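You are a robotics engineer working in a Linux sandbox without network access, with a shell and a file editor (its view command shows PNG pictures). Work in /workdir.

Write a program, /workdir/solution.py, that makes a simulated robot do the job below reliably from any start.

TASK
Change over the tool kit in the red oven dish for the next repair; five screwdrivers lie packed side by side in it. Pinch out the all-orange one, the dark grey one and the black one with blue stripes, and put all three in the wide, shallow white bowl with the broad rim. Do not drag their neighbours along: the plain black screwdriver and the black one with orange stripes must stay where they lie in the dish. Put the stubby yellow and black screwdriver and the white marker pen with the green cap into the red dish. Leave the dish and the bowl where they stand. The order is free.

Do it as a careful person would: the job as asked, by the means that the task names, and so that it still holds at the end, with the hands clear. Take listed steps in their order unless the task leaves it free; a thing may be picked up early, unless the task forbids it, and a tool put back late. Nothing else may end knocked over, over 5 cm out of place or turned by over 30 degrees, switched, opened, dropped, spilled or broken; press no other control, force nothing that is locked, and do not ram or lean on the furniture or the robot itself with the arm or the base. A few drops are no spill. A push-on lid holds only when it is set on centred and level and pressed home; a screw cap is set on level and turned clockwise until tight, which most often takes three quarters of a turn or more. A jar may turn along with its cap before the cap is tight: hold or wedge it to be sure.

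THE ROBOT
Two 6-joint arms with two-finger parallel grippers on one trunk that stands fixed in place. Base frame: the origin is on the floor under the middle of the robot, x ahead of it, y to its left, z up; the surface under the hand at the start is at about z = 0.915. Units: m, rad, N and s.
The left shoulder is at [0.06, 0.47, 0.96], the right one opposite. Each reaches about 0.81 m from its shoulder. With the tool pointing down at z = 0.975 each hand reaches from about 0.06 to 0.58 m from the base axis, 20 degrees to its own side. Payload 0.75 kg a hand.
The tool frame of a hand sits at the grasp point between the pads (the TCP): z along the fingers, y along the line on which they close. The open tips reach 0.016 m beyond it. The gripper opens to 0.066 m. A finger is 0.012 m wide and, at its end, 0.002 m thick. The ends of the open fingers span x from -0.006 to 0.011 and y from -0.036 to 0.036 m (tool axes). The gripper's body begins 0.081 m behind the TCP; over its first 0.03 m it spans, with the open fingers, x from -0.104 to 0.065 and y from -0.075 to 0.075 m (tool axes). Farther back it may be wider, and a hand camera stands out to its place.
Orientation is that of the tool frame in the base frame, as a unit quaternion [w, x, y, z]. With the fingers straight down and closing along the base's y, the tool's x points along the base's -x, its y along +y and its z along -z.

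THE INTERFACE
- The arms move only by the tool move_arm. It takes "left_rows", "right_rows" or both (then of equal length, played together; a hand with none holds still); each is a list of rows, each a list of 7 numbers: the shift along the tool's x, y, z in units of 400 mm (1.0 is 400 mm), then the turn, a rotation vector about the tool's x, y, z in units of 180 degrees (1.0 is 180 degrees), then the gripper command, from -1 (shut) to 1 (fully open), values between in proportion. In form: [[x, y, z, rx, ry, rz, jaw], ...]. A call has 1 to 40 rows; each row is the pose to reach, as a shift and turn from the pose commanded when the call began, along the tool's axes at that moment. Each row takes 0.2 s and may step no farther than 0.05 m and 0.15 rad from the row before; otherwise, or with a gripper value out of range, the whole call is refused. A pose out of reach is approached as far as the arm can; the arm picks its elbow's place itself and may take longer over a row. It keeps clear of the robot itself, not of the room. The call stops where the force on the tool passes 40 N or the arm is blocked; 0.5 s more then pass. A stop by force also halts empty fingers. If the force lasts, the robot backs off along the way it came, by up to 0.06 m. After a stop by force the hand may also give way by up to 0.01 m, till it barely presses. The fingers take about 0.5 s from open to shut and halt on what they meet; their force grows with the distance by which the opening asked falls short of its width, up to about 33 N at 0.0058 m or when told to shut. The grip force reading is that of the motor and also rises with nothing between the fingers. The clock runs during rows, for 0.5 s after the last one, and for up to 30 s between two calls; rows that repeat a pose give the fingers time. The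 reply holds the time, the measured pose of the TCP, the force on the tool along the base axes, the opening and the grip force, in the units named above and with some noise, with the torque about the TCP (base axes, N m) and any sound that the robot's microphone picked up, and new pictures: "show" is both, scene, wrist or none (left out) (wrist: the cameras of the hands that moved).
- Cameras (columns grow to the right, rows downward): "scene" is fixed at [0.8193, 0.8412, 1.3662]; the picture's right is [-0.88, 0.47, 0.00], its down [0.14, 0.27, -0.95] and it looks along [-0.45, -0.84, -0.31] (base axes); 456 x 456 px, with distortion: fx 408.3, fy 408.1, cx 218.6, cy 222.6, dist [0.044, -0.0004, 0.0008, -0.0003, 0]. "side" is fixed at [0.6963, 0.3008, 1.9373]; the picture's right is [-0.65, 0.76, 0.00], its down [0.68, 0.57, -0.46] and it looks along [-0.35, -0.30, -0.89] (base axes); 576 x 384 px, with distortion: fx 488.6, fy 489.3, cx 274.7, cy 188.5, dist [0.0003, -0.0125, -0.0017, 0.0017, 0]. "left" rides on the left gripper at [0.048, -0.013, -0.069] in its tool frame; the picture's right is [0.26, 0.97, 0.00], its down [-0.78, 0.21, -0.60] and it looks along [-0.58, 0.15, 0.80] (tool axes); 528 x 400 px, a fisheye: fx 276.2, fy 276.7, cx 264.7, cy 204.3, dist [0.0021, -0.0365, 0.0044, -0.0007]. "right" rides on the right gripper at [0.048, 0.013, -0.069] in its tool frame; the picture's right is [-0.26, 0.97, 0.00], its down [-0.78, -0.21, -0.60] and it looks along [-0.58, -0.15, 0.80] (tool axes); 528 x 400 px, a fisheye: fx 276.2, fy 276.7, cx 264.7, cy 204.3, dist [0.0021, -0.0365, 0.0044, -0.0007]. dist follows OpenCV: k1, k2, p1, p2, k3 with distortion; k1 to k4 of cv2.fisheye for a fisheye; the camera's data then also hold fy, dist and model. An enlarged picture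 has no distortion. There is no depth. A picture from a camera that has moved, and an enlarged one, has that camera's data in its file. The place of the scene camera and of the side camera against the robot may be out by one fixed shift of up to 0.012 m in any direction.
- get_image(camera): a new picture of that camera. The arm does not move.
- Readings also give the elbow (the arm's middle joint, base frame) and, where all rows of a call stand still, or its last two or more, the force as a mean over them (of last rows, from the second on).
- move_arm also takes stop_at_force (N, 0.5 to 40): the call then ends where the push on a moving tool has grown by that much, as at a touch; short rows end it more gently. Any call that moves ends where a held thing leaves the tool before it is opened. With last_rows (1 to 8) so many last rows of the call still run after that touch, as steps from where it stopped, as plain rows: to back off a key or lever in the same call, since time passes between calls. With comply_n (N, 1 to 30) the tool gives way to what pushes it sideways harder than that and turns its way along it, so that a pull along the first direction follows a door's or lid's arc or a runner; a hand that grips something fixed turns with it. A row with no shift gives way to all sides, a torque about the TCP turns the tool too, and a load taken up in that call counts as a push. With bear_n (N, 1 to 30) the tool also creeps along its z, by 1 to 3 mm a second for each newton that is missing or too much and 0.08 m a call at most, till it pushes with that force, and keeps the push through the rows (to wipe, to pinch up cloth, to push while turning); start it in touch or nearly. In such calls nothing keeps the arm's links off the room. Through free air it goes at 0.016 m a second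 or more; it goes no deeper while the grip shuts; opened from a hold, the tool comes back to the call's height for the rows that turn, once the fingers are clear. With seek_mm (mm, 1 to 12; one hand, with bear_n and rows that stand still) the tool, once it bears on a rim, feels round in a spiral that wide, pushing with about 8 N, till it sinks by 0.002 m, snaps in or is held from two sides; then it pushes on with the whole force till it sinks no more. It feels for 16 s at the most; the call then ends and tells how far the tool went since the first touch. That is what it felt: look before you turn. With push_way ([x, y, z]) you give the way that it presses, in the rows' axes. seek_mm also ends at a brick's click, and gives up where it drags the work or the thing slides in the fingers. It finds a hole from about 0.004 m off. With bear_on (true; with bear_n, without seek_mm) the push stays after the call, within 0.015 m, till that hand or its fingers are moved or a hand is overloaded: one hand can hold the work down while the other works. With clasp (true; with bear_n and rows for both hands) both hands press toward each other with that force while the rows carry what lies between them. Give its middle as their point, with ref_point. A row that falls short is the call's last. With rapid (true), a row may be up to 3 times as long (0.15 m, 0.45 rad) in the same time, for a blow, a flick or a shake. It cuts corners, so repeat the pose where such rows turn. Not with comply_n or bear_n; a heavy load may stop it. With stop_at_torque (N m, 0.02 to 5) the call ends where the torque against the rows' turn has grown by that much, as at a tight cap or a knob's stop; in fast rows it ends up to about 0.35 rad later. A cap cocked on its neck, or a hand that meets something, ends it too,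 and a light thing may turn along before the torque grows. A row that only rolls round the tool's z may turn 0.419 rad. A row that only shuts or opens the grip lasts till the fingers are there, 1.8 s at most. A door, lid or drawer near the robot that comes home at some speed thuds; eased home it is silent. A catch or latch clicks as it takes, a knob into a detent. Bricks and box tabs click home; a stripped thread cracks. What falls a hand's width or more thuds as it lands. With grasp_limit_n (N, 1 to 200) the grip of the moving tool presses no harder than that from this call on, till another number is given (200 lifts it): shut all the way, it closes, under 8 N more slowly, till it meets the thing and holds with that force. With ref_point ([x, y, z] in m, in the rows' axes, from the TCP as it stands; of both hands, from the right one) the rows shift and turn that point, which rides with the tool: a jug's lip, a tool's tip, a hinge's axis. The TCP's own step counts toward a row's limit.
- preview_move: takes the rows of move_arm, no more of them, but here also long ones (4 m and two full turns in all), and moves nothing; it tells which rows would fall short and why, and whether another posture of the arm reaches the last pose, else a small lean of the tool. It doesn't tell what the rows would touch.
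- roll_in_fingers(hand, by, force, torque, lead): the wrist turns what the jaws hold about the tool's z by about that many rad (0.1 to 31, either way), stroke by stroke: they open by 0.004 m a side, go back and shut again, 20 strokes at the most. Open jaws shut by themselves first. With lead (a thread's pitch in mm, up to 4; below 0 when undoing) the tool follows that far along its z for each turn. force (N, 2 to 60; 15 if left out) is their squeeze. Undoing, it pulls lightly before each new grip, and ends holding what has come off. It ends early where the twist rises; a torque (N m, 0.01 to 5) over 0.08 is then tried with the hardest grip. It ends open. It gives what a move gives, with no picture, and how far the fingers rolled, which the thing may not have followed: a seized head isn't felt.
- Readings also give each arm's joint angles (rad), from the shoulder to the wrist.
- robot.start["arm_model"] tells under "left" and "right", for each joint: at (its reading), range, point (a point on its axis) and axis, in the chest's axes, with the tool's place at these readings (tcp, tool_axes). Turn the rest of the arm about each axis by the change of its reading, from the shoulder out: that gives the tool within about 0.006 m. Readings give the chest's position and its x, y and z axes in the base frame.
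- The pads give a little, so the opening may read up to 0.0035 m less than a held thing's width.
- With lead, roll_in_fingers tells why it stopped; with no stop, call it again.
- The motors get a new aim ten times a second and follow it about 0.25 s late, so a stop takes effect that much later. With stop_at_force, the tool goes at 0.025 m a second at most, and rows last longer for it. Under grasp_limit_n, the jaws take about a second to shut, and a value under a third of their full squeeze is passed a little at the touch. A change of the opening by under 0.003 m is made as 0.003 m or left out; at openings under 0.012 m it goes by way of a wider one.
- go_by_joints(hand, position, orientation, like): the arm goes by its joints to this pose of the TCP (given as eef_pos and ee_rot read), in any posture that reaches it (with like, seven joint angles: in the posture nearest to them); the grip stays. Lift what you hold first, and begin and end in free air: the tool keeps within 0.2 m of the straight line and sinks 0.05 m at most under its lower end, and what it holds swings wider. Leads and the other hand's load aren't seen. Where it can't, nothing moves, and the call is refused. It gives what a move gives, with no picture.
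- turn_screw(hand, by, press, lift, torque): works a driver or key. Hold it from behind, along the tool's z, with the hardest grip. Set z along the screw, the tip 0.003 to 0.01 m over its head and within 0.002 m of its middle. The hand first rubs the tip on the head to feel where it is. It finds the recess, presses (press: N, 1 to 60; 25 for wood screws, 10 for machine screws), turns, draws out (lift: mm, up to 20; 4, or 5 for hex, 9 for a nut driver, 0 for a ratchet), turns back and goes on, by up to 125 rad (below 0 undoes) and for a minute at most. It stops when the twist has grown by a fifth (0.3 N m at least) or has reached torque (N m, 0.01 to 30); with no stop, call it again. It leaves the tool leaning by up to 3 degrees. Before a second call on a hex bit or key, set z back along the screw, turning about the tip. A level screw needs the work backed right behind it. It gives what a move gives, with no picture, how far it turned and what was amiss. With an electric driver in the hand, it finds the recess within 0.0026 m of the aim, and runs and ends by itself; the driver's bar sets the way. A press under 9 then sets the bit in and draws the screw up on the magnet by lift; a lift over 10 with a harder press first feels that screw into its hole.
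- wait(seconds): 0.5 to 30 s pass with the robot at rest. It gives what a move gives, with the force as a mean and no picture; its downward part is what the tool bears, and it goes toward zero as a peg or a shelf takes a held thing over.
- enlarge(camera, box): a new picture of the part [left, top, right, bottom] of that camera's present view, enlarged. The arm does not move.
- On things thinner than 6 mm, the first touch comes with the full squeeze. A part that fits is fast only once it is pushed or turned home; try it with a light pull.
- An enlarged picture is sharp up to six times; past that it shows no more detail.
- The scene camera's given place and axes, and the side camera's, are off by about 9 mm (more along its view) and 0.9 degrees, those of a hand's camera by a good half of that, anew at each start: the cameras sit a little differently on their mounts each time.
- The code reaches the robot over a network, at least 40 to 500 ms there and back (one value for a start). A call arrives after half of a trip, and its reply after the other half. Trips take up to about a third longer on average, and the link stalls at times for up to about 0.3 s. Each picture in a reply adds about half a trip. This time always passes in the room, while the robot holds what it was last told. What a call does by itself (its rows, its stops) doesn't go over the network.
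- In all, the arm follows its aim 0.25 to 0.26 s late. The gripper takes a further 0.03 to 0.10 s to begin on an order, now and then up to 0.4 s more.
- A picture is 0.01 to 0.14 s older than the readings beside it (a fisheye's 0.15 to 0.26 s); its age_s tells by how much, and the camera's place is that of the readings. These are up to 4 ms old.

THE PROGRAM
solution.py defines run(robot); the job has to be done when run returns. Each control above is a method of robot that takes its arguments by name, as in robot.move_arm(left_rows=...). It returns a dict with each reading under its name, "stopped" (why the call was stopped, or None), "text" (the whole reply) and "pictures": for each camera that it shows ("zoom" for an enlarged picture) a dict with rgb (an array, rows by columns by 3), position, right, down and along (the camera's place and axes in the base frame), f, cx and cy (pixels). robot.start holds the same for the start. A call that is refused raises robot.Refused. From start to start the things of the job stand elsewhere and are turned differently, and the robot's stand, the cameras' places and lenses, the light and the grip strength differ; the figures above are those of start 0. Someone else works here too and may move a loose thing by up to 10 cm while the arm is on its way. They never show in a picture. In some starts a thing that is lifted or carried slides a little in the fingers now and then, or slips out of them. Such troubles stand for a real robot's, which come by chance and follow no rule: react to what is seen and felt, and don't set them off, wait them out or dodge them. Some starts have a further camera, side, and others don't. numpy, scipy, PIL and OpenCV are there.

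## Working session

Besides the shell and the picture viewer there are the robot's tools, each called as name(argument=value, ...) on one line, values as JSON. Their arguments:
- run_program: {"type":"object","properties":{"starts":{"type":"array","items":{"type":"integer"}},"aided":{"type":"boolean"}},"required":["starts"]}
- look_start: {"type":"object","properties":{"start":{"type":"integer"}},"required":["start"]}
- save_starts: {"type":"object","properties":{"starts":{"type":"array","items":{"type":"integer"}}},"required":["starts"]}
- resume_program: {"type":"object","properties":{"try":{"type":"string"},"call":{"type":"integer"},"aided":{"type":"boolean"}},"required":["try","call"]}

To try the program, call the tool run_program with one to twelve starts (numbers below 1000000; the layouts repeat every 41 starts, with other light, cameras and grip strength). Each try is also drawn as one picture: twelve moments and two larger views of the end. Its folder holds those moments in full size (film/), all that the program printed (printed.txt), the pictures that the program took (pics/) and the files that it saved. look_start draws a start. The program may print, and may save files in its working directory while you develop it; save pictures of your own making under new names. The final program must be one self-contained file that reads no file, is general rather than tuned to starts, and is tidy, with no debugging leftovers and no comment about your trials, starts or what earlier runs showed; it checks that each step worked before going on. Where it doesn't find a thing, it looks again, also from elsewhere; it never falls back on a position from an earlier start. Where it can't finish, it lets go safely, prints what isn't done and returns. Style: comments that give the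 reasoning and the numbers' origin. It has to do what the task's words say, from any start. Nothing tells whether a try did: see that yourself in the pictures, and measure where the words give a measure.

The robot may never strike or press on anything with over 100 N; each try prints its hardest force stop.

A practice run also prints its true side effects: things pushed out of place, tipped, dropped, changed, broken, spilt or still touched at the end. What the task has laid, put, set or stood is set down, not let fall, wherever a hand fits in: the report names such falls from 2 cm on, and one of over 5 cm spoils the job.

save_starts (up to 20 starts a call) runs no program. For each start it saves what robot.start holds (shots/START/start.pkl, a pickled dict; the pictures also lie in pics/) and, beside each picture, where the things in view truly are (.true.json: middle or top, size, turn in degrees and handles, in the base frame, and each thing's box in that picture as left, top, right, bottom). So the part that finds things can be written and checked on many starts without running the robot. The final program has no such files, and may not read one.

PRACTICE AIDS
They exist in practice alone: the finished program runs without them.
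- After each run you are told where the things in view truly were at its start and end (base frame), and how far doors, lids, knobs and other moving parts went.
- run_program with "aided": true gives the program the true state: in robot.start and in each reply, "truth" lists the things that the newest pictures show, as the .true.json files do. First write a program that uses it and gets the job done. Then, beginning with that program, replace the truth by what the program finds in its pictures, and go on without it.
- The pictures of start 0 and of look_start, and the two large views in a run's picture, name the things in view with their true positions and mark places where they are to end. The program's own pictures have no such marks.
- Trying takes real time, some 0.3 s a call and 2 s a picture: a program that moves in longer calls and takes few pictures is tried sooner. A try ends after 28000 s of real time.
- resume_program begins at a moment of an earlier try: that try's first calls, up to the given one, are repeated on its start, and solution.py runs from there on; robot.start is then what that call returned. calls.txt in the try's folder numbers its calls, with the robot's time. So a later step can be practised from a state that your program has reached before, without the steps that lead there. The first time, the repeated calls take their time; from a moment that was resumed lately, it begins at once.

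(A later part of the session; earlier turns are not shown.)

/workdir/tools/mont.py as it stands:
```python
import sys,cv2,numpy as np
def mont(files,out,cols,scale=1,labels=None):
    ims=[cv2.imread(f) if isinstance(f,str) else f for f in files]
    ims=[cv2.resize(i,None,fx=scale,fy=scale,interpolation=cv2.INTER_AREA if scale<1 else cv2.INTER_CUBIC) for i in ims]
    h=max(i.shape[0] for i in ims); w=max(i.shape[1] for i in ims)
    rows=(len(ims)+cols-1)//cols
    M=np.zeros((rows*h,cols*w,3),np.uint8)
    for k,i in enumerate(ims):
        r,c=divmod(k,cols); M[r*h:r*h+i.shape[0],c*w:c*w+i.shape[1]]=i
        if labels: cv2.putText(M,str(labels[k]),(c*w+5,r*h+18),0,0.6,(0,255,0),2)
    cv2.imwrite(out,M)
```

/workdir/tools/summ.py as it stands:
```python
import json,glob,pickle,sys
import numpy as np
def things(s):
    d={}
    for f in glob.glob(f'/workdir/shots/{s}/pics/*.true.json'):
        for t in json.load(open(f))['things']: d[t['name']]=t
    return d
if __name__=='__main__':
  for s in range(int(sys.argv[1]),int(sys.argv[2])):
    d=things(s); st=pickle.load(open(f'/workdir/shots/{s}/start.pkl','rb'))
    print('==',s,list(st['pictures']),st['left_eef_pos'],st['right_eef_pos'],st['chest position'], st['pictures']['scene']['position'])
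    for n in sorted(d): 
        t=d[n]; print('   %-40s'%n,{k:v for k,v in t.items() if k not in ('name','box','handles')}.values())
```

View /workdir/view/a.png

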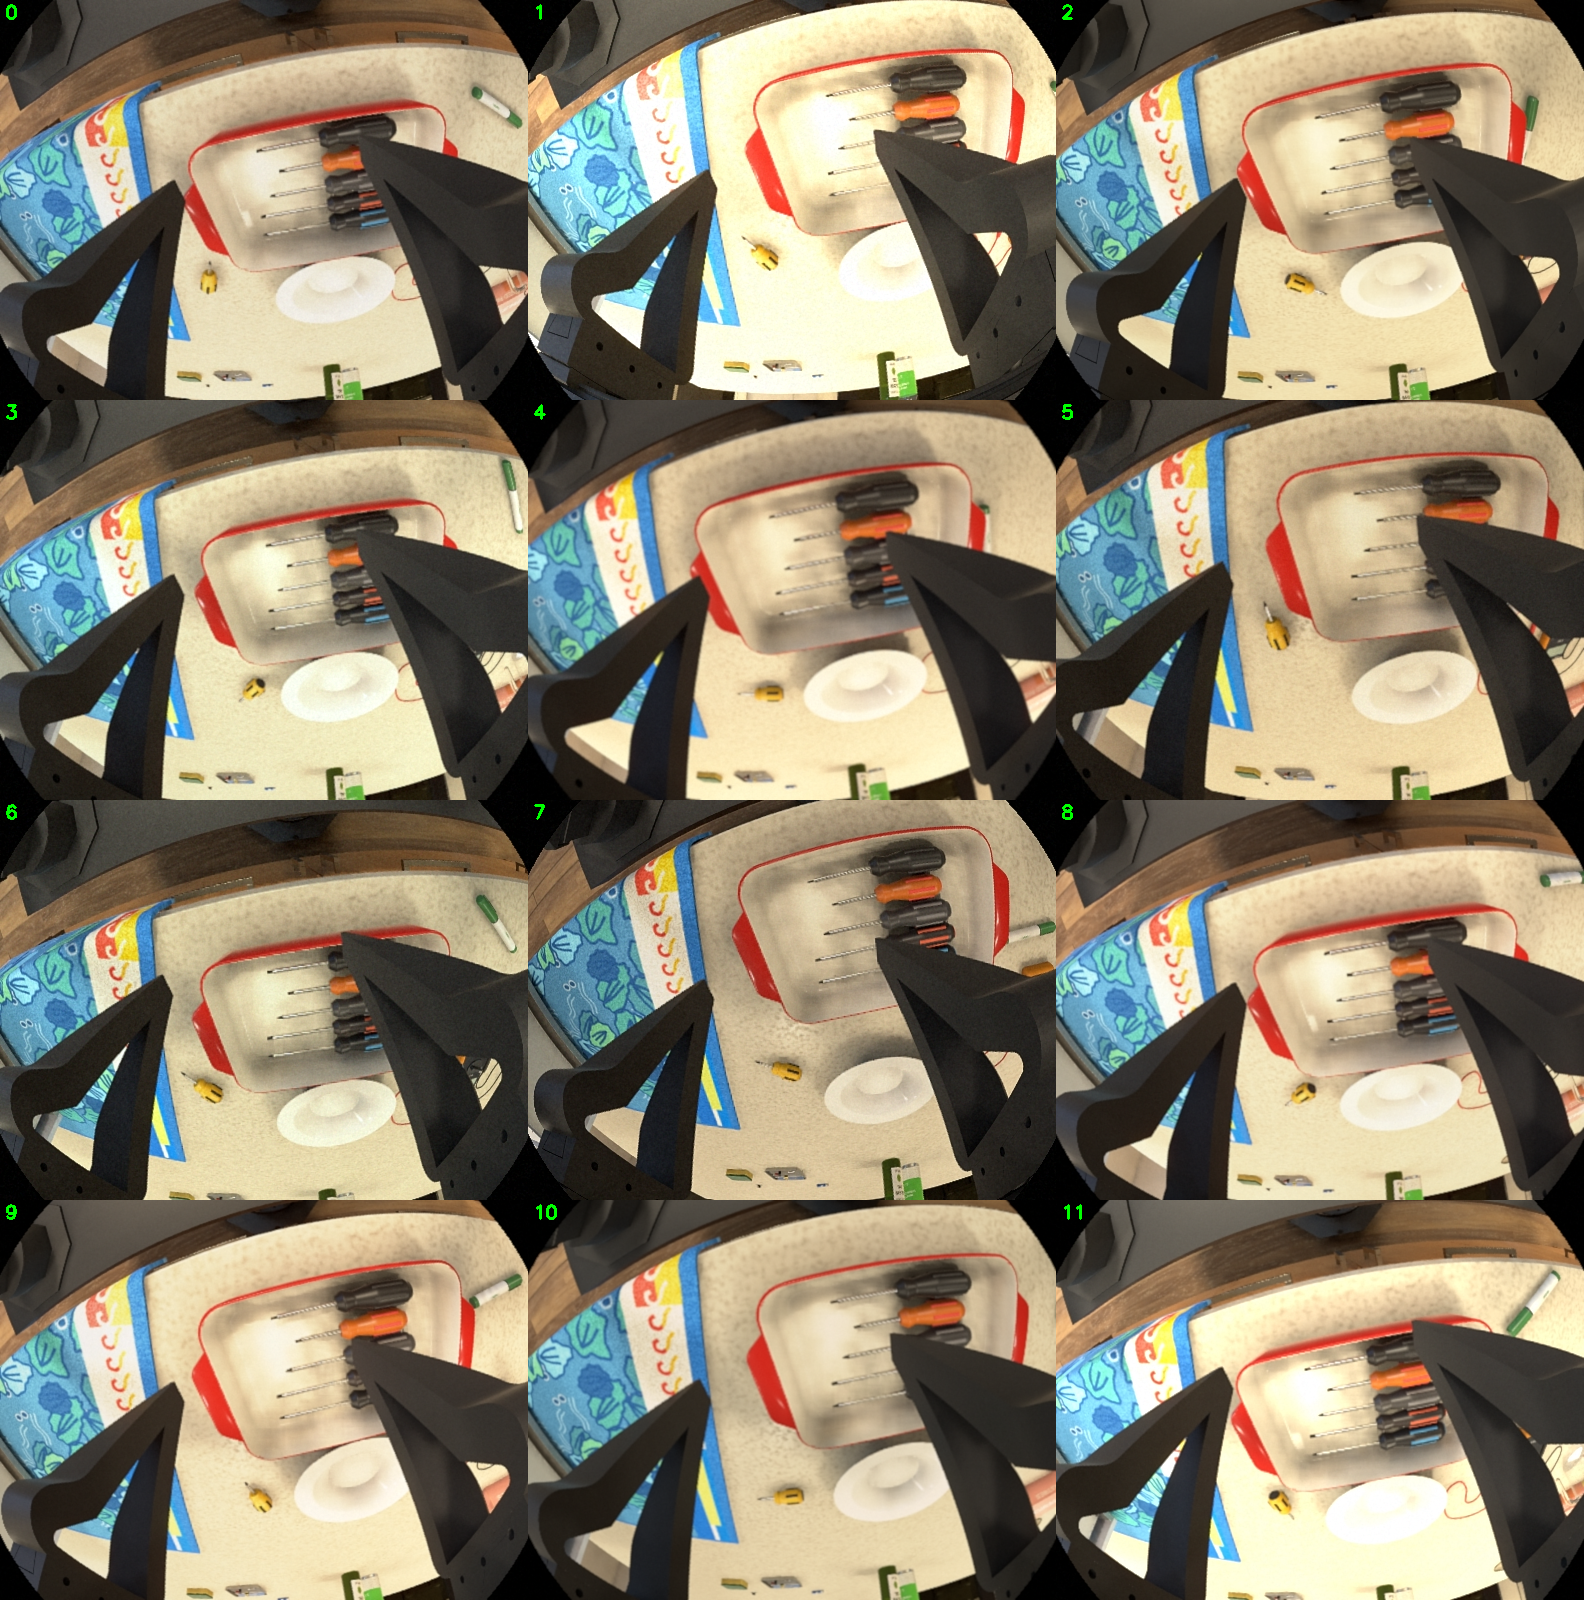

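View /workdir/view/b.png

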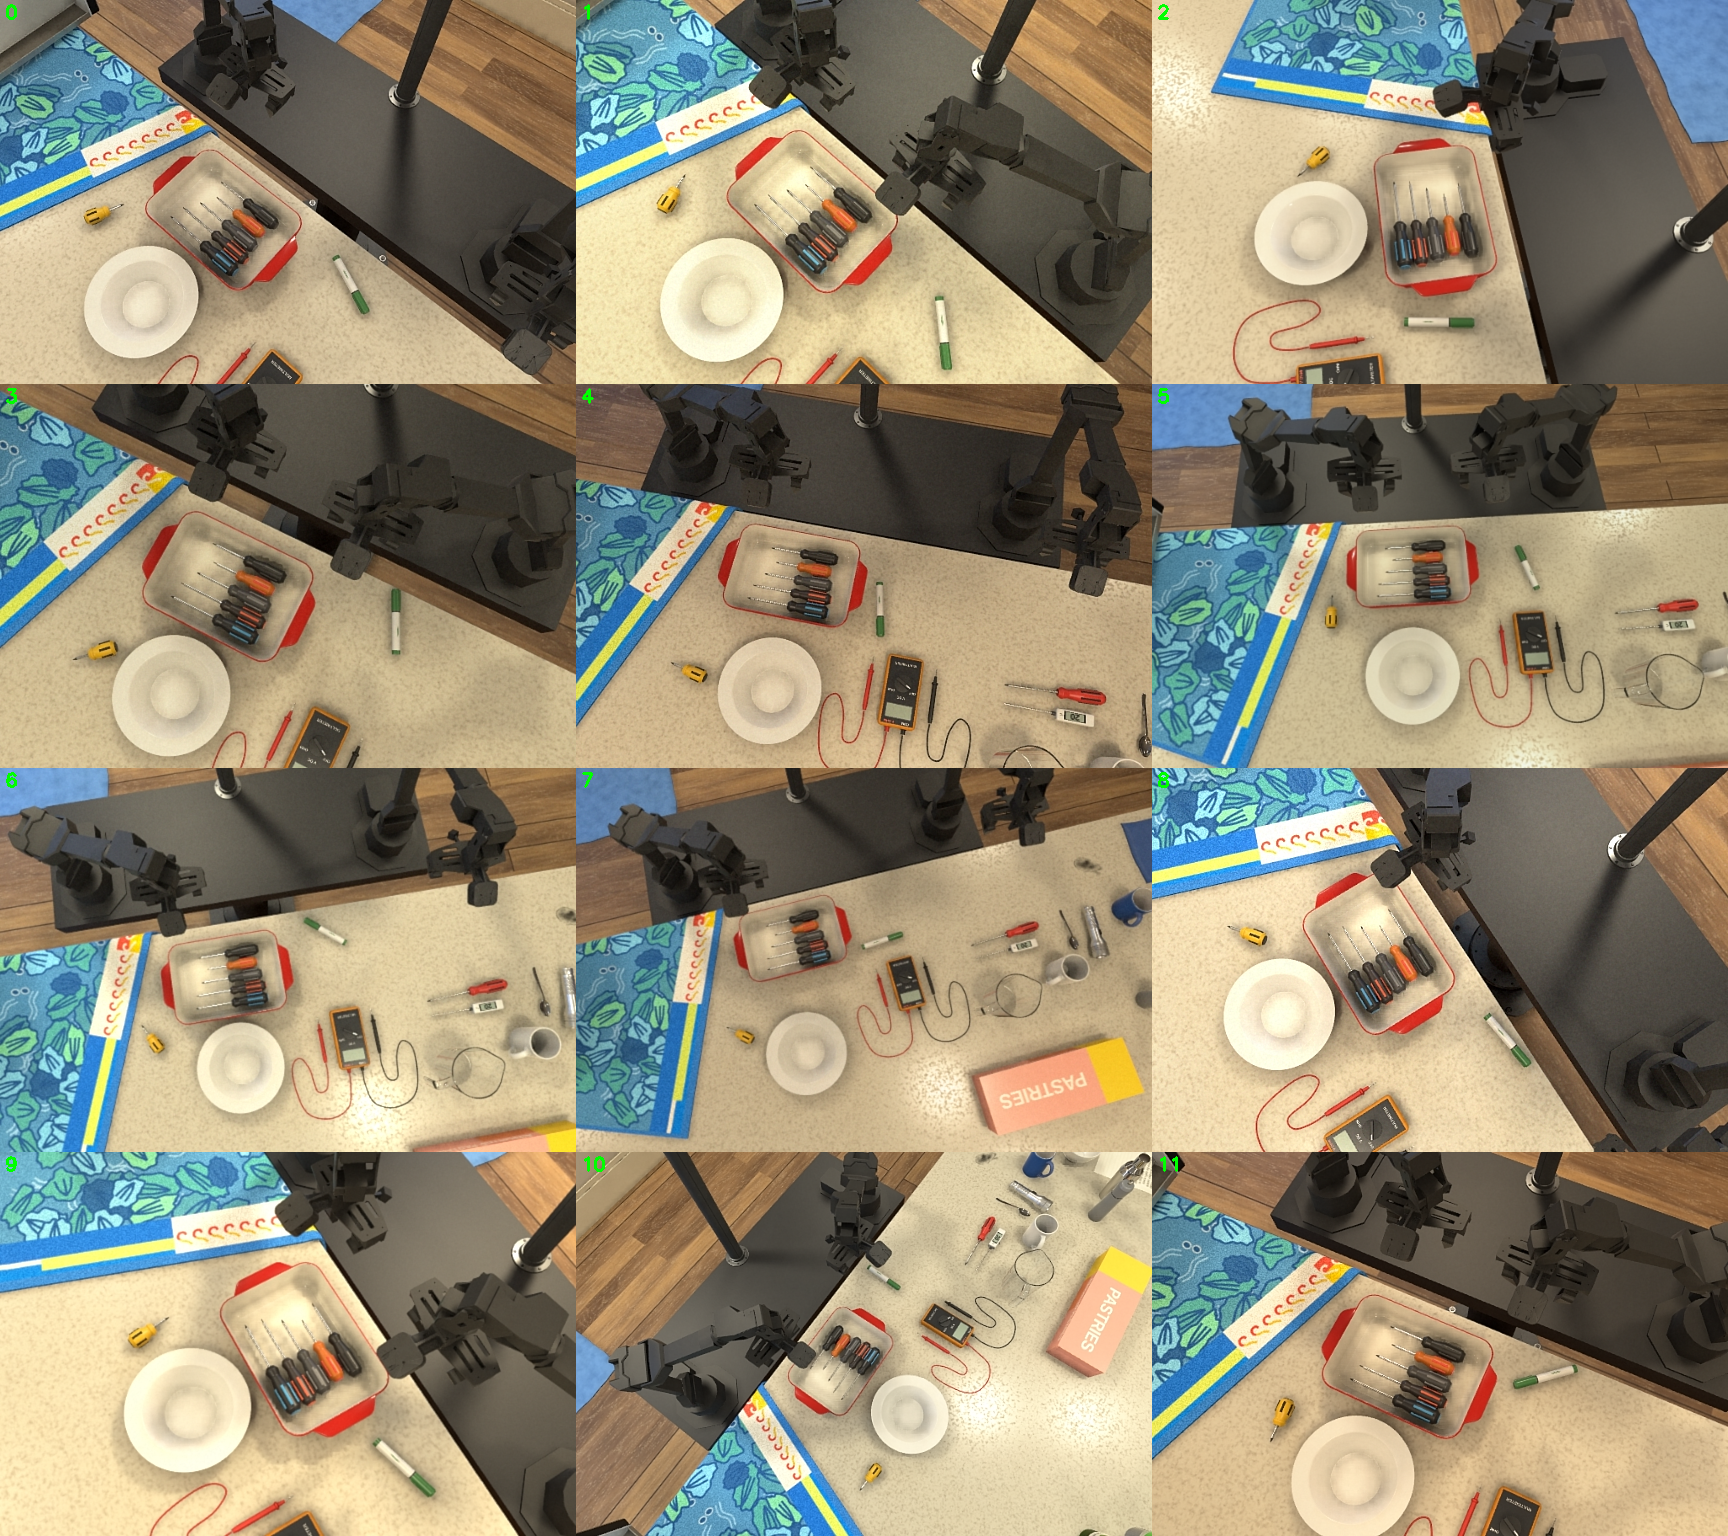

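View /workdir/view/c.png

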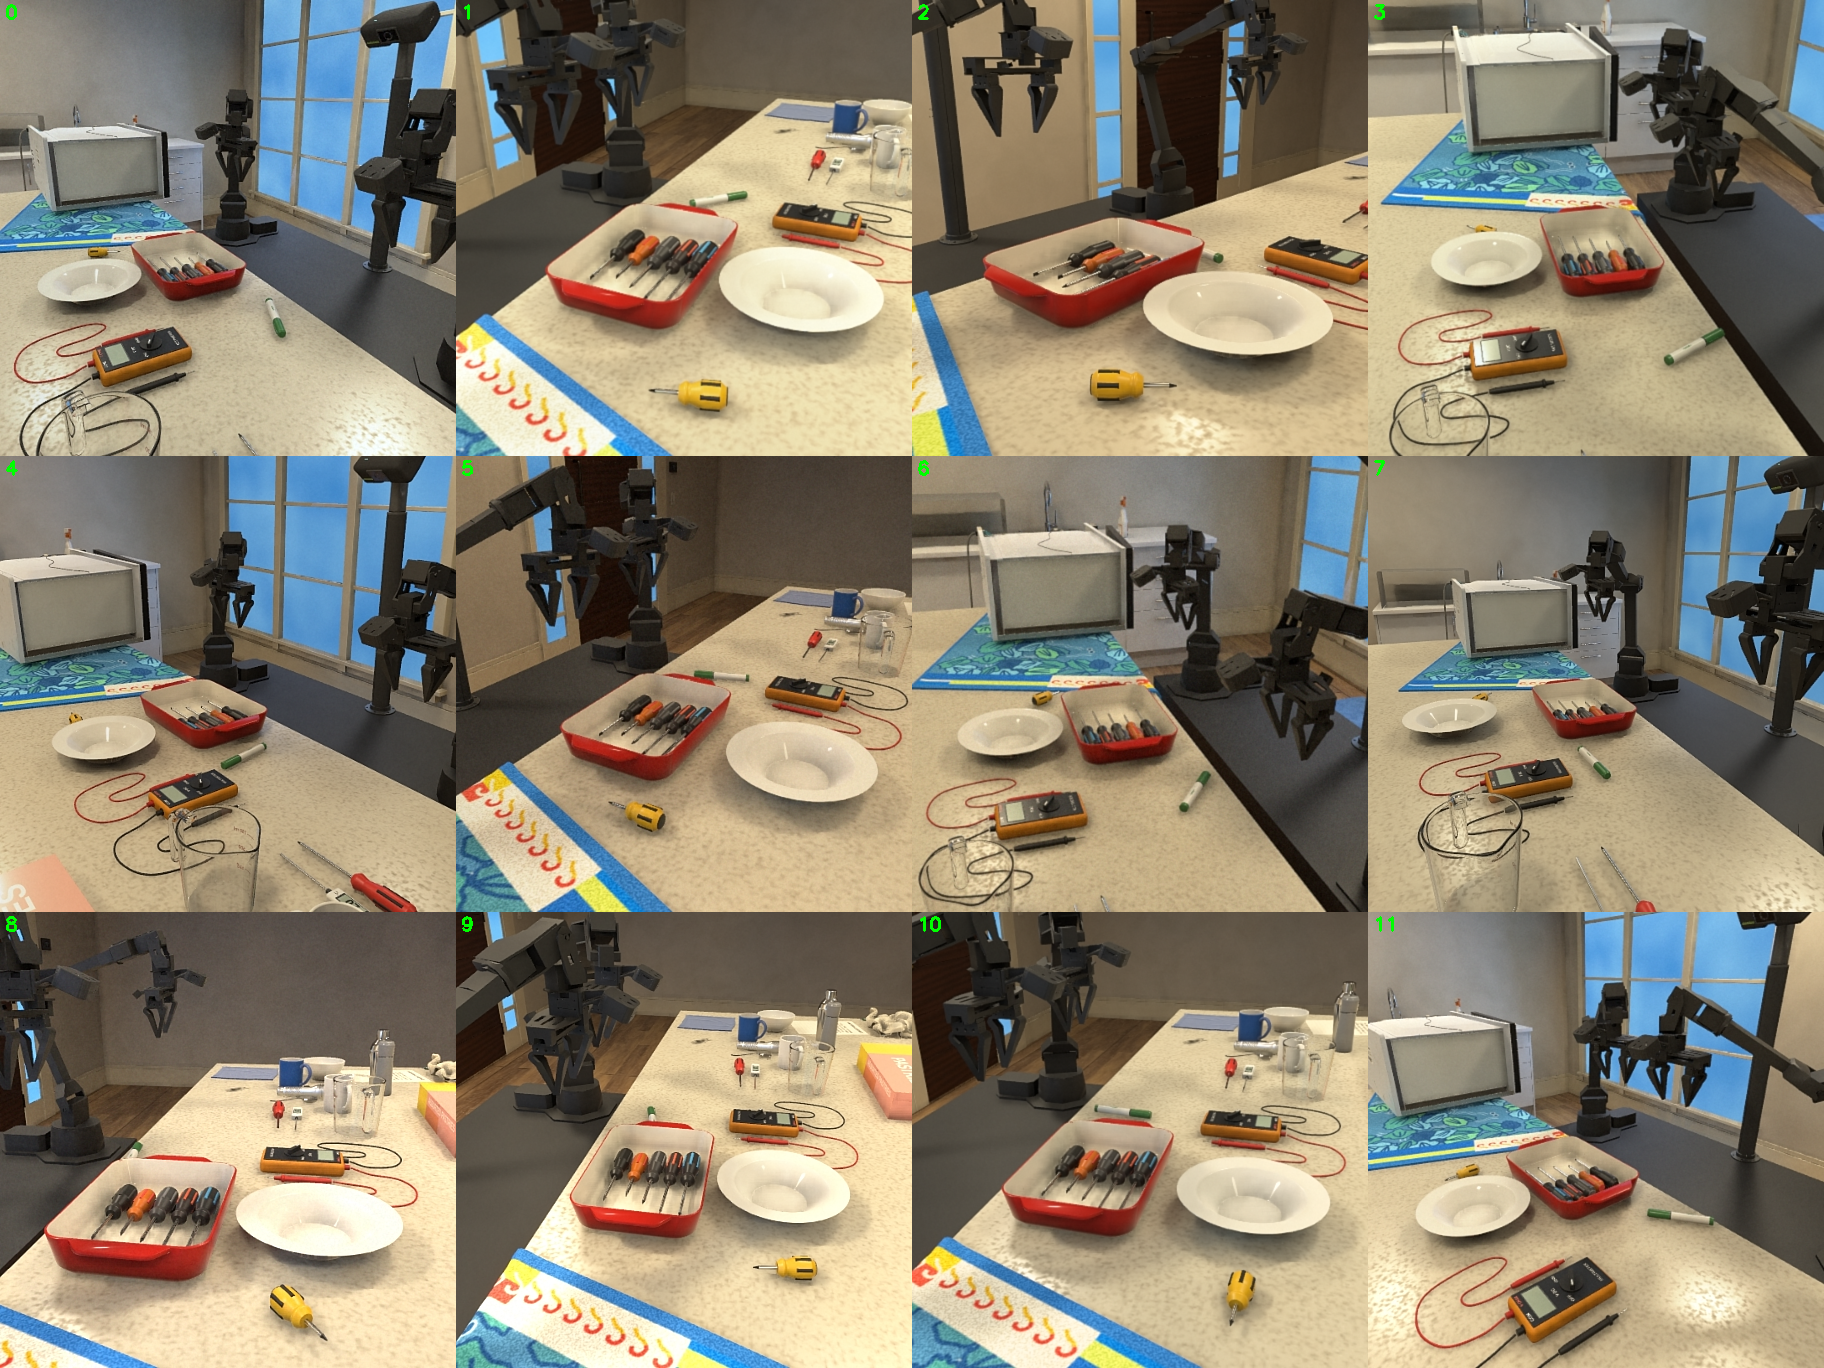

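save_starts(starts=[40,41,42,43,82,83,1000,1001,5003,77777])

```text
shots/40: start.pkl, pics/000_scene.true.json, pics/000_right.true.json, pics/000_left.true.json, pics/000_side.true.json
shots/41: start.pkl, pics/000_scene.true.json, pics/000_right.true.json, pics/000_left.true.json, pics/000_side.true.json
shots/42: start.pkl, pics/000_scene.true.json, pics/000_right.true.json, pics/000_left.true.json, pics/000_side.true.json
shots/43: start.pkl, pics/000_scene.true.json, pics/000_right.true.json, pics/000_left.true.json, pics/000_side.true.json
shots/82: start.pkl, pics/000_scene.true.json, pics/000_right.true.json, pics/000_left.true.json, pics/000_side.true.json
shots/83: start.pkl, pics/000_scene.true.json, pics/000_right.true.json, pics/000_left.true.json, pics/000_side.true.json
shots/1000: start.pkl, pics/000_scene.true.json, pics/000_right.true.json, pics/000_left.true.json, pics/000_side.true.json
shots/1001: start.pkl, pics/000_scene.true.json, pics/000_right.true.json, pics/000_left.true.json, pics/000_side.true.json
shots/5003: start.pkl, pics/000_scene.true.json, pics/000_right.true.json, pics/000_left.true.json, pics/000_side.true.json
shots/77777: start.pkl, pics/000_scene.true.json, pics/000_right.true.json, pics/000_left.true.json, pics/000_side.true.json
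```

```bash
cd /workdir; cat > tools/s2.py <<'E'
import sys,os,pickle; sys.path.insert(0,'tools')
from summ import things
import numpy as np
for s in sorted(int(x) for x in os.listdir('shots')):
    d=things(s); st=pickle.load(open(f'/workdir/shots/{s}/start.pkl','rb'))
    f=lambda n:('%.3f %6.3f %4d'%(*d[n]['centre'][:2],d[n]['yaw'])) if n in d else '-'*17
    D=np.array(d['oven dish']['centre'])
    rel=[tuple(np.round(np.array(d[n]['centre'])-D,3)[:2].tolist())+(d[n]['yaw'],) for n in ['plain black flat screwdriver','orange flat screwdriver','grey cross-head screwdriver','black and orange flat screwdriver','black and blue cross-head screwdriver']]
    same=rel==[(-0.068,0.01,-90),(-0.033,0.015,-90),(0.002,0.01,-90),(0.036,0.002,-90),(0.07,0,-90)]
    print('%5d'%s,'S' if 'side' in st['pictures'] else '-','dish',f('oven dish'),'bowl',f('pasta bowl'),'stub',f('stubby screwdriver'),'pen',f('marker pen'),'L',np.round(st['left_eef_pos'][:2],2),'same' if same else rel)
E
python3 tools/s2.py
```

```text
    0 S dish 0.430 -0.080  -90 bowl 0.670 -0.080  -90 stub 0.589 -0.304  156 pen 0.357  0.218   66 L [0.3  0.47] same
    1 S dish 0.380 -0.030  -90 bowl 0.620 -0.030  -90 stub 0.547 -0.272 -163 pen 0.377  0.315   47 L [0.26 0.14] same
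    2 S dish 0.380 -0.080  -90 bowl 0.630 -0.078  173 stub 0.625 -0.257   42 pen 0.399  0.136  171 L [0.3  0.47] same
    3 S dish 0.430 -0.080  -90 bowl 0.670 -0.080  -90 stub 0.672 -0.263  -46 pen 0.336  0.260 -156 L [0.27 0.11] same
    4 S dish 0.380 -0.080  -90 bowl 0.649 -0.069  179 stub 0.644 -0.270 -101 pen 0.412  0.139   11 L [0.3  0.47] same
    5 S dish 0.380 -0.030  -90 bowl 0.659 -0.043 -177 stub 0.482 -0.251  179 pen 0.387  0.290 -164 L [0.26 0.14] same
    6 S dish 0.430 -0.080  -90 bowl 0.670 -0.080  -90 stub 0.558 -0.312 -150 pen 0.341  0.211 -130 L [0.3  0.47] same
    7 S dish 0.380 -0.130  -90 bowl 0.719 -0.167  173 stub 0.616 -0.350 -130 pen 0.447  0.138   94 L [0.3  0.47] same
    8 S dish 0.430 -0.080  -90 bowl 0.670 -0.080  -90 stub 0.652 -0.276  -53 pen 0.298  0.218   98 L [0.3  0.47] same
    9 S dish 0.380 -0.030  -90 bowl 0.620 -0.030  -90 stub 0.618 -0.214 -171 pen 0.330  0.249  106 L [0.26 0.13] same
   10 S dish 0.380 -0.130  -90 bowl 0.641 -0.147   84 stub 0.646 -0.365  -94 pen 0.326  0.199   -4 L [0.28 0.08] same
   11 S dish 0.430 -0.080  -90 bowl 0.670 -0.080  -90 stub 0.635 -0.269    6 pen 0.325  0.181  -50 L [0.27 0.09] same
   12 S dish 0.380 -0.130  -90 bowl 0.684 -0.180  175 stub 0.516 -0.379 -134 pen 0.324  0.258  -82 L [0.3  0.47] same
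   13 S dish 0.430 -0.080  -90 bowl 0.670 -0.080  -90 stub 0.679 -0.233  -11 pen 0.476  0.297  101 L [0.28 0.09] same
   14 S dish 0.430 -0.130  -90 bowl 0.693 -0.153 -170 stub 0.687 -0.335  158 pen 0.422  0.191  106 L [0.3  0.47] same
   15 S dish 0.380 -0.130  -90 bowl 0.687 -0.125  -92 stub 0.660 -0.320 -121 pen 0.380  0.215  -22 L [0.3  0.47] same
   16 S dish 0.430 -0.080  -90 bowl 0.689 -0.100   94 stub 0.699 -0.285   73 pen 0.433  0.279   53 L [0.27 0.11] same
   17 S dish 0.430 -0.080  -90 bowl 0.670 -0.080  -90 stub 0.720 -0.295    0 pen 0.451  0.233  -86 L [0.28 0.09] same
   18 S dish 0.430 -0.080  -90 bowl 0.670 -0.080  -90 stub 0.662 -0.228   -7 pen 0.411  0.300  -83 L [0.27 0.12] same
   19 S dish 0.430 -0.080  -90 bowl 0.670 -0.080  -90 stub 0.628 -0.323 -132 pen 0.324  0.241 -173 L [0.28 0.09] same
   20 S dish 0.380 -0.130  -90 bowl 0.676 -0.120  -89 stub 0.646 -0.328   60 pen 0.321  0.140  -78 L [0.3  0.47] same
   21 S dish 0.380 -0.030  -90 bowl 0.653 -0.031  174 stub 0.548 -0.257  -33 pen 0.384  0.269  -28 L [0.26 0.13] same
   22 S dish 0.430 -0.080  -90 bowl 0.670 -0.111   88 stub 0.663 -0.286   39 pen 0.350  0.281   10 L [0.28 0.09] same
   23 S dish 0.430 -0.180  -90 bowl 0.701 -0.185 -178 stub 0.640 -0.353 -169 pen 0.422  0.111 -148 L [0.3  0.47] same
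   24 S dish 0.380 -0.030  -90 bowl 0.620 -0.030  -90 stub 0.658 -0.196   27 pen 0.295  0.272  130 L [0.28 0.09] same
   25 S dish 0.380 -0.130  -90 bowl 0.666 -0.141   -8 stub 0.614 -0.348    5 pen 0.285  0.118 -137 L [0.3  0.47] same
   26 S dish 0.380  0.070  -90 bowl 0.685  0.071    4 stub 0.615 -0.138  144 pen 0.393  0.405  165 L [0.32 0.28] same
   27 S dish 0.430 -0.080  -90 bowl 0.690 -0.085  -91 stub 0.621 -0.290  -86 pen 0.471  0.190 -169 L [0.3  0.47] same
   28 S dish 0.380 -0.130  -90 bowl 0.677 -0.149   91 stub 0.641 -0.336  -99 pen 0.287  0.122 -140 L [0.3  0.47] same
   29 S dish 0.430 -0.130  -90 bowl 0.677 -0.143 -177 stub 0.669 -0.317  -44 pen 0.351  0.180  167 L [0.3  0.47] same
   30 S dish 0.380  0.070  -90 bowl 0.653  0.051   93 stub 0.576 -0.163   -8 pen 0.288  0.350   41 L [0.3  0.19] same
   31 S dish 0.380 -0.030  -90 bowl 0.620 -0.030  -90 stub 0.670 -0.206  -51 pen 0.337  0.357   63 L [0.3  0.18] same
   32 S dish 0.380 -0.130  -90 bowl 0.730 -0.143  -84 stub 0.701 -0.315  -28 pen 0.404  0.236  -63 L [0.28 0.07] same
   33 S dish 0.430 -0.180  -90 bowl 0.706 -0.184  -93 stub 0.634 -0.401  116 pen 0.402  0.122  -19 L [0.3  0.47] same
   34 S dish 0.430 -0.080  -90 bowl 0.697 -0.106   73 stub 0.604 -0.322 -120 pen 0.470  0.207   41 L [0.3  0.47] same
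   35 S dish 0.380 -0.030  -90 bowl 0.646 -0.032   92 stub 0.646 -0.242  -70 pen 0.327  0.256  140 L [0.26 0.13] same
   36 S dish 0.430 -0.080  -90 bowl 0.670 -0.080  -90 stub 0.520 -0.323 -165 pen 0.359  0.202 -111 L [0.28 0.08] same
   37 S dish 0.480 -0.130  -90 bowl 0.720 -0.130  -90 stub 0.772 -0.293  155 pen 0.412  0.203  147 L [0.28 0.08] same
   38 S dish 0.430 -0.080  -90 bowl 0.687 -0.078  -86 stub 0.678 -0.305 -127 pen 0.483  0.299  -56 L [0.3  0.47] same
   39 S dish 0.380 -0.030  -90 bowl 0.672 -0.050    1 stub 0.481 -0.246  170 pen 0.301  0.219   47 L [0.26 0.13] same
   40 S dish 0.380 -0.030  -90 bowl 0.648 -0.038  101 stub 0.558 -0.240 -126 pen 0.449  0.349   84 L [0.27 0.1 ] same
   41 S dish 0.430 -0.080  -90 bowl 0.670 -0.080  -90 stub 0.589 -0.304  156 pen 0.357  0.218   66 L [0.28 0.09] same
   42 S dish 0.380 -0.030  -90 bowl 0.620 -0.030  -90 stub 0.547 -0.272 -163 pen 0.377  0.315   47 L [0.27 0.1 ] same
   43 S dish 0.380 -0.080  -90 bowl 0.630 -0.078  173 stub 0.626 -0.257   42 pen 0.399  0.136  171 L [0.28 0.09] same
   82 S dish 0.430 -0.080  -90 bowl 0.670 -0.080  -90 stub 0.589 -0.304  156 pen 0.357  0.218   66 L [0.28 0.08] same
   83 S dish 0.380 -0.030  -90 bowl 0.620 -0.030  -90 stub 0.547 -0.272 -163 pen 0.377  0.315   47 L [0.27 0.1 ] same
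 1000 S dish 0.430 -0.080  -90 bowl 0.689 -0.100   94 stub 0.699 -0.285   73 pen 0.433  0.279   53 L [0.27 0.1 ] same
 1001 S dish 0.430 -0.080  -90 bowl 0.670 -0.080  -90 stub 0.720 -0.295    0 pen 0.451  0.233  -86 L [0.28 0.09] same
 5003 S dish 0.380 -0.030  -90 bowl 0.620 -0.030  -90 stub 0.548 -0.272 -163 pen 0.377  0.315   47 L [0.26 0.14] same
77777 S dish 0.430 -0.080  -90 bowl 0.670 -0.080  -90 stub 0.589 -0.304  156 pen 0.357  0.218   66 L [0.3  0.47] same
```

```bash
cd /workdir; cat > tools/base.py <<'E'
import numpy as np, cv2, pickle, time
from scipy.spatial.transform import Rotation as Rot
np.set_printoptions(precision=4,suppress=True,linewidth=160)
def qmat(q): return Rot.from_quat([q[1],q[2],q[3],q[0]]).as_matrix()
def matq(R):
    q=Rot.from_matrix(R).as_quat(); return [float(q[3]),float(q[0]),float(q[1]),float(q[2])]
DOWN=np.diag([-1.,1,-1])
def orient(yaw,pitch=0,roll=0):
    "yaw: heading of the camera's view (deg); pitch: fingers lean that way"
    return Rot.from_euler('ZYX',[yaw,-pitch,roll],degrees=True).as_matrix()@DOWN
class X:
    def __init__(s,robot):
        s.r=robot; s.last=robot.start; s.jaw={'left':1.,'right':1.}; s.log=[]
    def pose(s,h): return np.array(s.last[h+'_eef_pos']),qmat(s.last[h+'_ee_rot'])
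    def rec(s,tag,rep):
        s.log.append((tag,{k:v for k,v in rep.items() if k not in('scene','left','right','side','zoom')}))
    def move(s,h,p,R=None,jaw=None,step=0.03,hold=0,tag='',**kw):
        p0,R0=s.pose(h)
        if R is None: R=R0
        if jaw is not None: s.jaw[h]=jaw
        d=R0.T@(np.array(p)-p0); w=Rot.from_matrix(R0.T@R).as_rotvec()
        n=int(max(1,np.ceil(np.linalg.norm(d)/step),np.ceil(np.linalg.norm(w)/0.12)))
        rows=[[*(d*k/n/0.4),*(w*k/n/np.pi),s.jaw[h]] for k in list(range(1,n+1))+[n]*hold]
        rows=[[float(v) for v in r] for r in rows]
        s.last=s.r.move_arm(**{h+'_rows':rows},**kw)
        p1,R1=s.pose(h)
        print(tag,h,'t %.1f'%s.last['time_s'],'pos',p1,'err mm',np.round((p1-p)*1e3,1),'deg',np.round(np.degrees(Rot.from_matrix(R1@R.T).as_rotvec()),2),'F',s.last[h+'_force'],'open',s.last[h+'_opening'],s.last[h+'_grip_force'],s.last['stopped'])
        s.rec(tag,s.last)
        return s.last
    def pic(s,cam,tag=''):
        rep=s.r.get_image(camera=cam); s.rec(tag,rep); return rep
    def zoom(s,cam,box,tag=''):
        rep=s.r.enlarge(camera=cam,box=[int(b) for b in box]); s.rec(tag,rep); return rep
    def save(s): pickle.dump(s.log,open('log.pkl','wb'))
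E
cat > tools/e1.py <<'E'
def run(robot):
    x=X(robot); x.rec('start',robot.start)
    r=x.move('right',[0.30,-0.125,1.16],orient(0),tag='a',show='wrist'); print(r['text']); print(r.keys())
    r=x.zoom('scene',[170,70,290,190],'grip'); print(r['text']); print({k:v for k,v in r['pictures']['zoom'].items() if k!='rgb'},r['pictures']['zoom']['rgb'].shape)
    r=x.zoom('scene',[330,80,456,280],'gripL')
    for j in (0.5,0,-0.5,-1):
        x.move('right',[0.30,-0.125,1.16],orient(0),jaw=j,hold=4,tag='jaw',show='wrist')
    x.move('right',[0.43,-0.13,1.12],orient(90,20),jaw=0.1,hold=2,tag='b',show='wrist')
    x.move('right',[0.43,-0.13,1.12],orient(90,20),jaw=0.1,hold=2,tag='b',show='both')
    x.zoom('scene',[110,100,290,280],'grip2')
    x.move('right',[0.43,-0.07,1.04],orient(90,25),hold=2,tag='c',show='wrist')
    x.move('right',[0.43,-0.04,0.99],orient(90,25),hold=2,tag='d',show='wrist')
    x.move('right',[0.43,-0.04,0.99],orient(90,25),hold=2,tag='d',show='wrist')
    x.zoom('scene',[110,140,290,320],'grip3')
    r=x.zoom('right',[164,60,364,260],'z'); print({k:v for k,v in r['pictures']['zoom'].items() if k!='rgb'},r['pictures']['zoom']['rgb'].shape)
    x.move('right',[0.43,-0.07,1.08],orient(90,25),hold=2,tag='e')
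    x.move('right',[0.56,-0.17,1.08],orient(32,30),hold=2,tag='f',show='wrist')
    x.move('right',[0.63,-0.105,1.02],orient(32,38),hold=2,tag='g',show='wrist')
    x.zoom('scene',[20,140,200,320],'grip4')
    print(robot.preview_move(right_rows=[[0,0,0.2,0,0,0,0]])['text'])
    x.move('right',[0.5,-0.25,1.08],orient(20,15),hold=2,tag='h',show='wrist')
    x.save()
E
cat tools/base.py tools/e1.py > solution.py
```

```text
(no output)
```

run_program(starts=[0], aided=true)

```text
start 0: the program ran to its end; ended at 28 s after 21 calls; force stops 0; side effects: none; picture: runs/004_start0/film.png
truly, at the start (base frame, m): grey cross-head screwdriver middle [0.432, -0.07, 0.936], turned -90.0 degrees; pasta bowl middle [0.67, -0.08, 0.937], turned -90.0 degrees; black and blue cross-head screwdriver middle [0.5, -0.08, 0.937], turned -90.0 degrees; orange flat screwdriver middle [0.397, -0.065, 0.935], turned -90.0 degrees; stubby screwdriver middle [0.589, -0.304, 0.931], turned 156.0 degrees; oven dish middle [0.43, -0.08, 0.945], turned -90.0 degrees; marker pen middle [0.357, 0.218, 0.924], turned 66.0 degrees; plain black flat screwdriver middle [0.362, -0.07, 0.936], turned -90.0 degrees; black and orange flat screwdriver middle [0.466, -0.078, 0.935], turned -90.0 degrees; long cross-head screwdriver middle [0.578, 0.563, 0.928], turned -87.0 degrees; probe thermometer middle [0.625, 0.555, 0.923], turned -90.0 degrees
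truly, at the end (base frame, m): grey cross-head screwdriver middle [0.432, -0.07, 0.936], turned -90.0 degrees; pasta bowl middle [0.67, -0.08, 0.937], turned -90.0 degrees; black and blue cross-head screwdriver middle [0.5, -0.08, 0.937], turned -90.0 degrees; orange flat screwdriver middle [0.397, -0.065, 0.935], turned -90.0 degrees; stubby screwdriver middle [0.589, -0.304, 0.931], turned 156.0 degrees; oven dish middle [0.43, -0.08, 0.945], turned -90.0 degrees; marker pen middle [0.357, 0.218, 0.924], turned 66.0 degrees; black and orange flat screwdriver middle [0.466, -0.078, 0.935], turned -90.0 degrees; plain black flat screwdriver middle [0.362, -0.07, 0.936], turned -90.0 degrees; centre right drawer middle [0.487, -0.241, 0.752], slid to 0.0 (shut 0.0, open 0.42); long cross-head screwdriver middle [0.578, 0.563, 0.928], turned -87.0 degrees; probe thermometer middle [0.625, 0.555, 0.923], turned -90.0 degrees; red probe middle [0.639, 0.145, 0.921], turned -180.0 degrees
truly, parts that move: centre right drawer slides from 0 (shut) to 420 (open) mm: 0 at the start, 0 to 0 on the way, 0 at the end; multimeter dial turns from -60 (shut) to 60 (open) degrees: -60 at the start, -60 to -60 on the way, -60 at the end; centre left drawer slides from 0 (shut) to 420 (open) mm: 0 at the start, 0 to 0 on the way, 0 at the end
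'])
3.80 times; it has an f, cx and cy of its own
{'position': array([0.8193, 0.8412, 1.3662]), 'right': array([-0.881 ,  0.4731,  0.    ]), 'down': array([ 0.1448,  0.2696, -0.952 ]), 'along': array([-0.4504, -0.8387, -0.3061]), 'f': 1553.2, 'cx': 184.5, 'cy': 578.8, 'age_s': 0.088} (456, 456, 3)
jaw right t 3.0 pos [ 0.3002 -0.1254  1.1609] err mm [ 0.2 -0.4  0.9] deg [0.11 0.   0.  ] F [-10.4, -13.3, -11.4] open 0.0502 0.1 None
jaw right t 4.7 pos [ 0.301  -0.1243  1.1608] err mm [1.  0.7 0.8] deg [ 0.34 -0.23  0.  ] F [-1.7, -1.1, 3.8] open 0.033 0.0 None
jaw right t 6.3 pos [ 0.3011 -0.1247  1.1604] err mm [1.1 0.3 0.4] deg [ 0.34 -0.23  0.  ] F [0.7, 0.6, 3.3] open 0.0172 0.0 None
jaw right t 8.0 pos [ 0.3005 -0.125   1.1589] err mm [ 0.5  0.  -1.1] deg [-0.11  0.11  0.  ] F [3.1, 2.8, 7.4] open 0.0 25.6 None
b right t 11.8 pos [ 0.4288 -0.1303  1.1175] err mm [-1.2 -0.3 -2.5] deg [-0.54  0.48 -0.41] F [-21.3, -15.4, -15.3] open 0.036 0.2 None
b right t 13.0 pos [ 0.43   -0.1299  1.1203] err mm [0.  0.1 0.3] deg [-0.22  0.08  0.01] F [-13.9, -9.7, -8.5] open 0.036 0.1 None
c right t 15.1 pos [ 0.4318 -0.0707  1.0445] err mm [ 1.8 -0.7  4.5] deg [ 0.4  -0.47  0.23] F [3.4, 2.4, 7.3] open 0.036 0.0 None
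d right t 16.7 pos [ 0.4298 -0.039   0.9906] err mm [-0.2  1.   0.6] deg [ 0.08 -0.31  0.26] F [3.1, 2.9, 6.4] open 0.036 0.0 None
d right t 17.9 pos [ 0.4285 -0.0392  0.9882] err mm [-1.5  0.8 -1.8] deg [-0.01  0.14  0.11] F [-0.2, 1.5, 5.0] open 0.036 0.0 None
{'position': array([ 0.4159, -0.1112,  1.0306]), 'right': array([-0.9667,  0.23  ,  0.1116]), 'down': array([0.2075, 0.4504, 0.8684]), 'along': array([ 0.1494,  0.8627, -0.4831]), 'f': 624.7, 'cx': 265.9, 'cy': 387.4, 'age_s': 0.202} (528, 528, 3)
e right t 20.1 pos [ 0.4325 -0.0674  1.0546] err mm [  2.5   2.6 -25.4] deg [-1.41  2.4   0.03] F [-3.2, -0.2, -9.4] open 0.036 0.0 None
f right t 22.9 pos [ 0.5556 -0.1727  1.095 ] err mm [-4.4 -2.7 15. ] deg [ 0.85 -0.66  0.15] F [-13.8, -8.2, -8.9] open 0.036 0.1 None
g right t 24.9 pos [ 0.6345 -0.1086  1.0298] err mm [ 4.5 -3.6  9.8] deg [ 0.31 -0.89 -0.43] F [1.1, 0.3, 2.5] open 0.036 0.1 None
right hand would fall short: row 1 (row 1: the arm is stretched; short by 0.051 m and 0.0 rad; no clear posture reaches the last pose from here; it does with the tool turned by [0.279, -0.454, 0.0] rad about the base axes)
h right t 27.6 pos [ 0.5029 -0.2445  1.0664] err mm [  2.9   5.5 -13.6] deg [-0.27  0.95  0.21] F [21.4, 11.3, 6.8] open 0.036 0.0 None
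```

```bash
cd /workdir; ls runs runs/004_start0 runs/004_start0/pics; head -c 3000 runs/004_start0/printed.txt; cat runs/004_start0/calls.txt | head -8 | cut -c1-300
```

```text
runs:
004_start0

runs/004_start0:
calls.txt
film
film.png
log.pkl
pics
printed.txt
solution.py

runs/004_start0/pics:
000_left.json
000_left.png
000_right.json
000_right.png
000_scene.json
000_scene.png
000_side.json
000_side.png
001_right.json
001_right.png
002_zoom.json
002_zoom.png
003_zoom.json
003_zoom.png
004_right.json
004_right.png
005_right.json
005_right.png
006_right.json
006_right.png
008_right.json
008_right.png
009_right.json
009_right.png
011_right.json
011_right.png
011_scene.json
011_scene.png
012_zoom.json
012_zoom.png
013_right.json
013_right.png
014_right.json
014_right.png
015_right.json
015_right.png
016_zoom.json
016_zoom.png
018_zoom.json
018_zoom.png
020_right.json
020_right.png
021_right.json
021_right.png
023_zoom.json
023_zoom.png
025_right.json
025_right.png
a right t 1.1 pos [ 0.2976 -0.1268  1.1631] err mm [-2.4 -1.8  3.1] deg [0.11 0.   0.  ] F [-6.2, -9.1, -6.8] open 0.066 0.1 None
time_s: 1.1
left_eef_pos: [0.3002, 0.4701, 1.1593]
left_ee_rot: [-0.004, 0.002, 1.0, 0.002]
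left_force: [0.5, 0.4, 0.7]
left_wrist_torque: [-0.08, 0.04, -0.04]
left_opening: 0.066
left_grip_force: 0.1
left_joint angles: [0.002, -0.335, 0.0, 1.58, -0.003, 1.904, -0.003]
left_elbow: [0.017, 0.4699, 1.2629]
right_eef_pos: [0.2976, -0.1268, 1.1631]
right_ee_rot: [0.0, 0.0, 1.0, 0.001]
right_force: [-6.2, -9.1, -6.8]
right_wrist_torque: [-0.24, 0.03, -0.08]
right_opening: 0.066
right_grip_force: 0.1
right_joint angles: [0.965, 0.318, 0.0, 0.782, 0.002, 2.042, 0.965]
right_elbow: [0.145, -0.347, 1.2259]
right joints allow a turn about the tool's z of: [2.094, -4.014]
chest position: [0.0001, -0.0001, 0.9601]
chest axes: [[1.0, 0.0, 0.0], [0.0, 1.0, 0.0], [0.0, 0.0, 1.0]]
dict_keys(['stopped', 'text', 'time_s', 'left_eef_pos', 'left_ee_rot', 'left_force', 'left_wrist_torque', 'left_opening', 'left_grip_force', 'left_joint angles', 'left_elbow', 'right_eef_pos', 'right_ee_rot', 'right_force', 'right_wrist_torque', 'right_opening', 'right_grip_force', 'right_joint angles', 'right_elbow', "right joints allow a turn about the tool's z of", 'chest position', 'chest axes', 'truth', 'pictures'])
3.80 times; it has an f, cx and cy of its own
{'position': array([0.8193, 0.8412, 1.3662]), 'right': array([-0.881 ,  0.4731,  0.    ]), 'down': array([ 0.1448,  0.2696, -0.952 ]), 'along': array([-0.4504, -0.8387, -0.3061]), 'f': 1553.2, 'cx': 184.5, 'cy': 578.8, 'age_s': 0.088} (456, 456, 3)
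jaw right t 3.0 pos [ 0.3002 -0.1254  1.1609] err mm [ 0.2 -0.4  0.9] deg [0.11 0.   0.  ] F [-10.4, -13.3, -11.4] open 0.0502 0.1 None
jaw right t 4.7 pos [ 0.301  -0.1243  1.1608] err mm [1.  0.7 0.8] deg [ 0.34 -0.23  0.  ] F [-1.7, -1.1, 3.8] open 0.033 0.0 None
jaw right t 6.3 pos [ 0.3011 -0.1247  1.1604] err mm [1.1 0.3 0.4] deg [ 0.34 -0.23  0.  ] F [0.7, 0.6, 3.3] open 0.0172 0.0 None
jaw right t 8.0 pos [ 0.3005 -0.125   1.1589] err mm [ 0.5  0.  -1.1] deg [-0.11  0.11  0.  ] F [3.1, 2.8, 7.4] open 0.0 25.6 None
b right t 11.8 pos [ 0.4288 -0.1303  1.1175] err mm [-1.2 -0.3 -2.5] deg [-0.54  0.48 -0.41] F [-21.3, -15.4, -15.3] open 0.036 0.2 None
b right t 13.0 pos [ 0.43   -0.1299  1.1203] err mm [0.  0.1 0.3] deg [-0.22  0.08  0.01] F [-13.9, -9.7, -8.5] open 0.036 0.1 None
c right t 15.1 pos [ 0.4318 -0.0707  1.0445] err mm [ 1.8 -0.7  4.5] deg [ 0.4  -0.47  0.23] F [3.4, 2.4, 7.3] open 0.036 0.0 None
d right t 16.7 pos [ 0.4298 -0.039   0.9906] err mm [-0.2  1.   0.6] deg [ 0.08 -0.31  0.26] F [3.1, 2.9, 6.4] open 0.036 0.0 None
d right t 17.9 pos [ 0.4285 -0.0392  0.9882] err mm [-1.5  0.8 -1.8] deg [-0.01  0.14  0.11] F [-0.2, 1.5, 5.0] open 0.036 0.0 None
{'position': array([ 0.4159, -0.1112,  1.0306]), 'right': array([-0.9667,  0.23  ,  0.1116]), 'down': array([0.2075, 0.4504, 0.8684]), 'along': array([ 0.1494,  0.8627, -0.4831]), 'f'1 1.1 s move_arm
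2 1.2 s enlarge
3 1.4 s enlarge
4 3.0 s move_arm
5 4.7 s move_arm
6 6.3 s move_arm
7 8.0 s move_arm
8 11.8 s move_arm
```

```bash
cd /workdir; python3 -c "
import sys; sys.path.insert(0,'tools')
from mont import mont
p='runs/004_start0/pics/'
mont([p+f+'.png' for f in ['002_zoom','003_zoom','012_zoom','016_zoom','023_zoom','018_zoom']],'view/a.png',3,1)
mont([p+f+'_right.png' for f in ['001','005','008','011','013','015','020','021','025']],'view/b.png',3,1)
"
```

```text
(no output)
```

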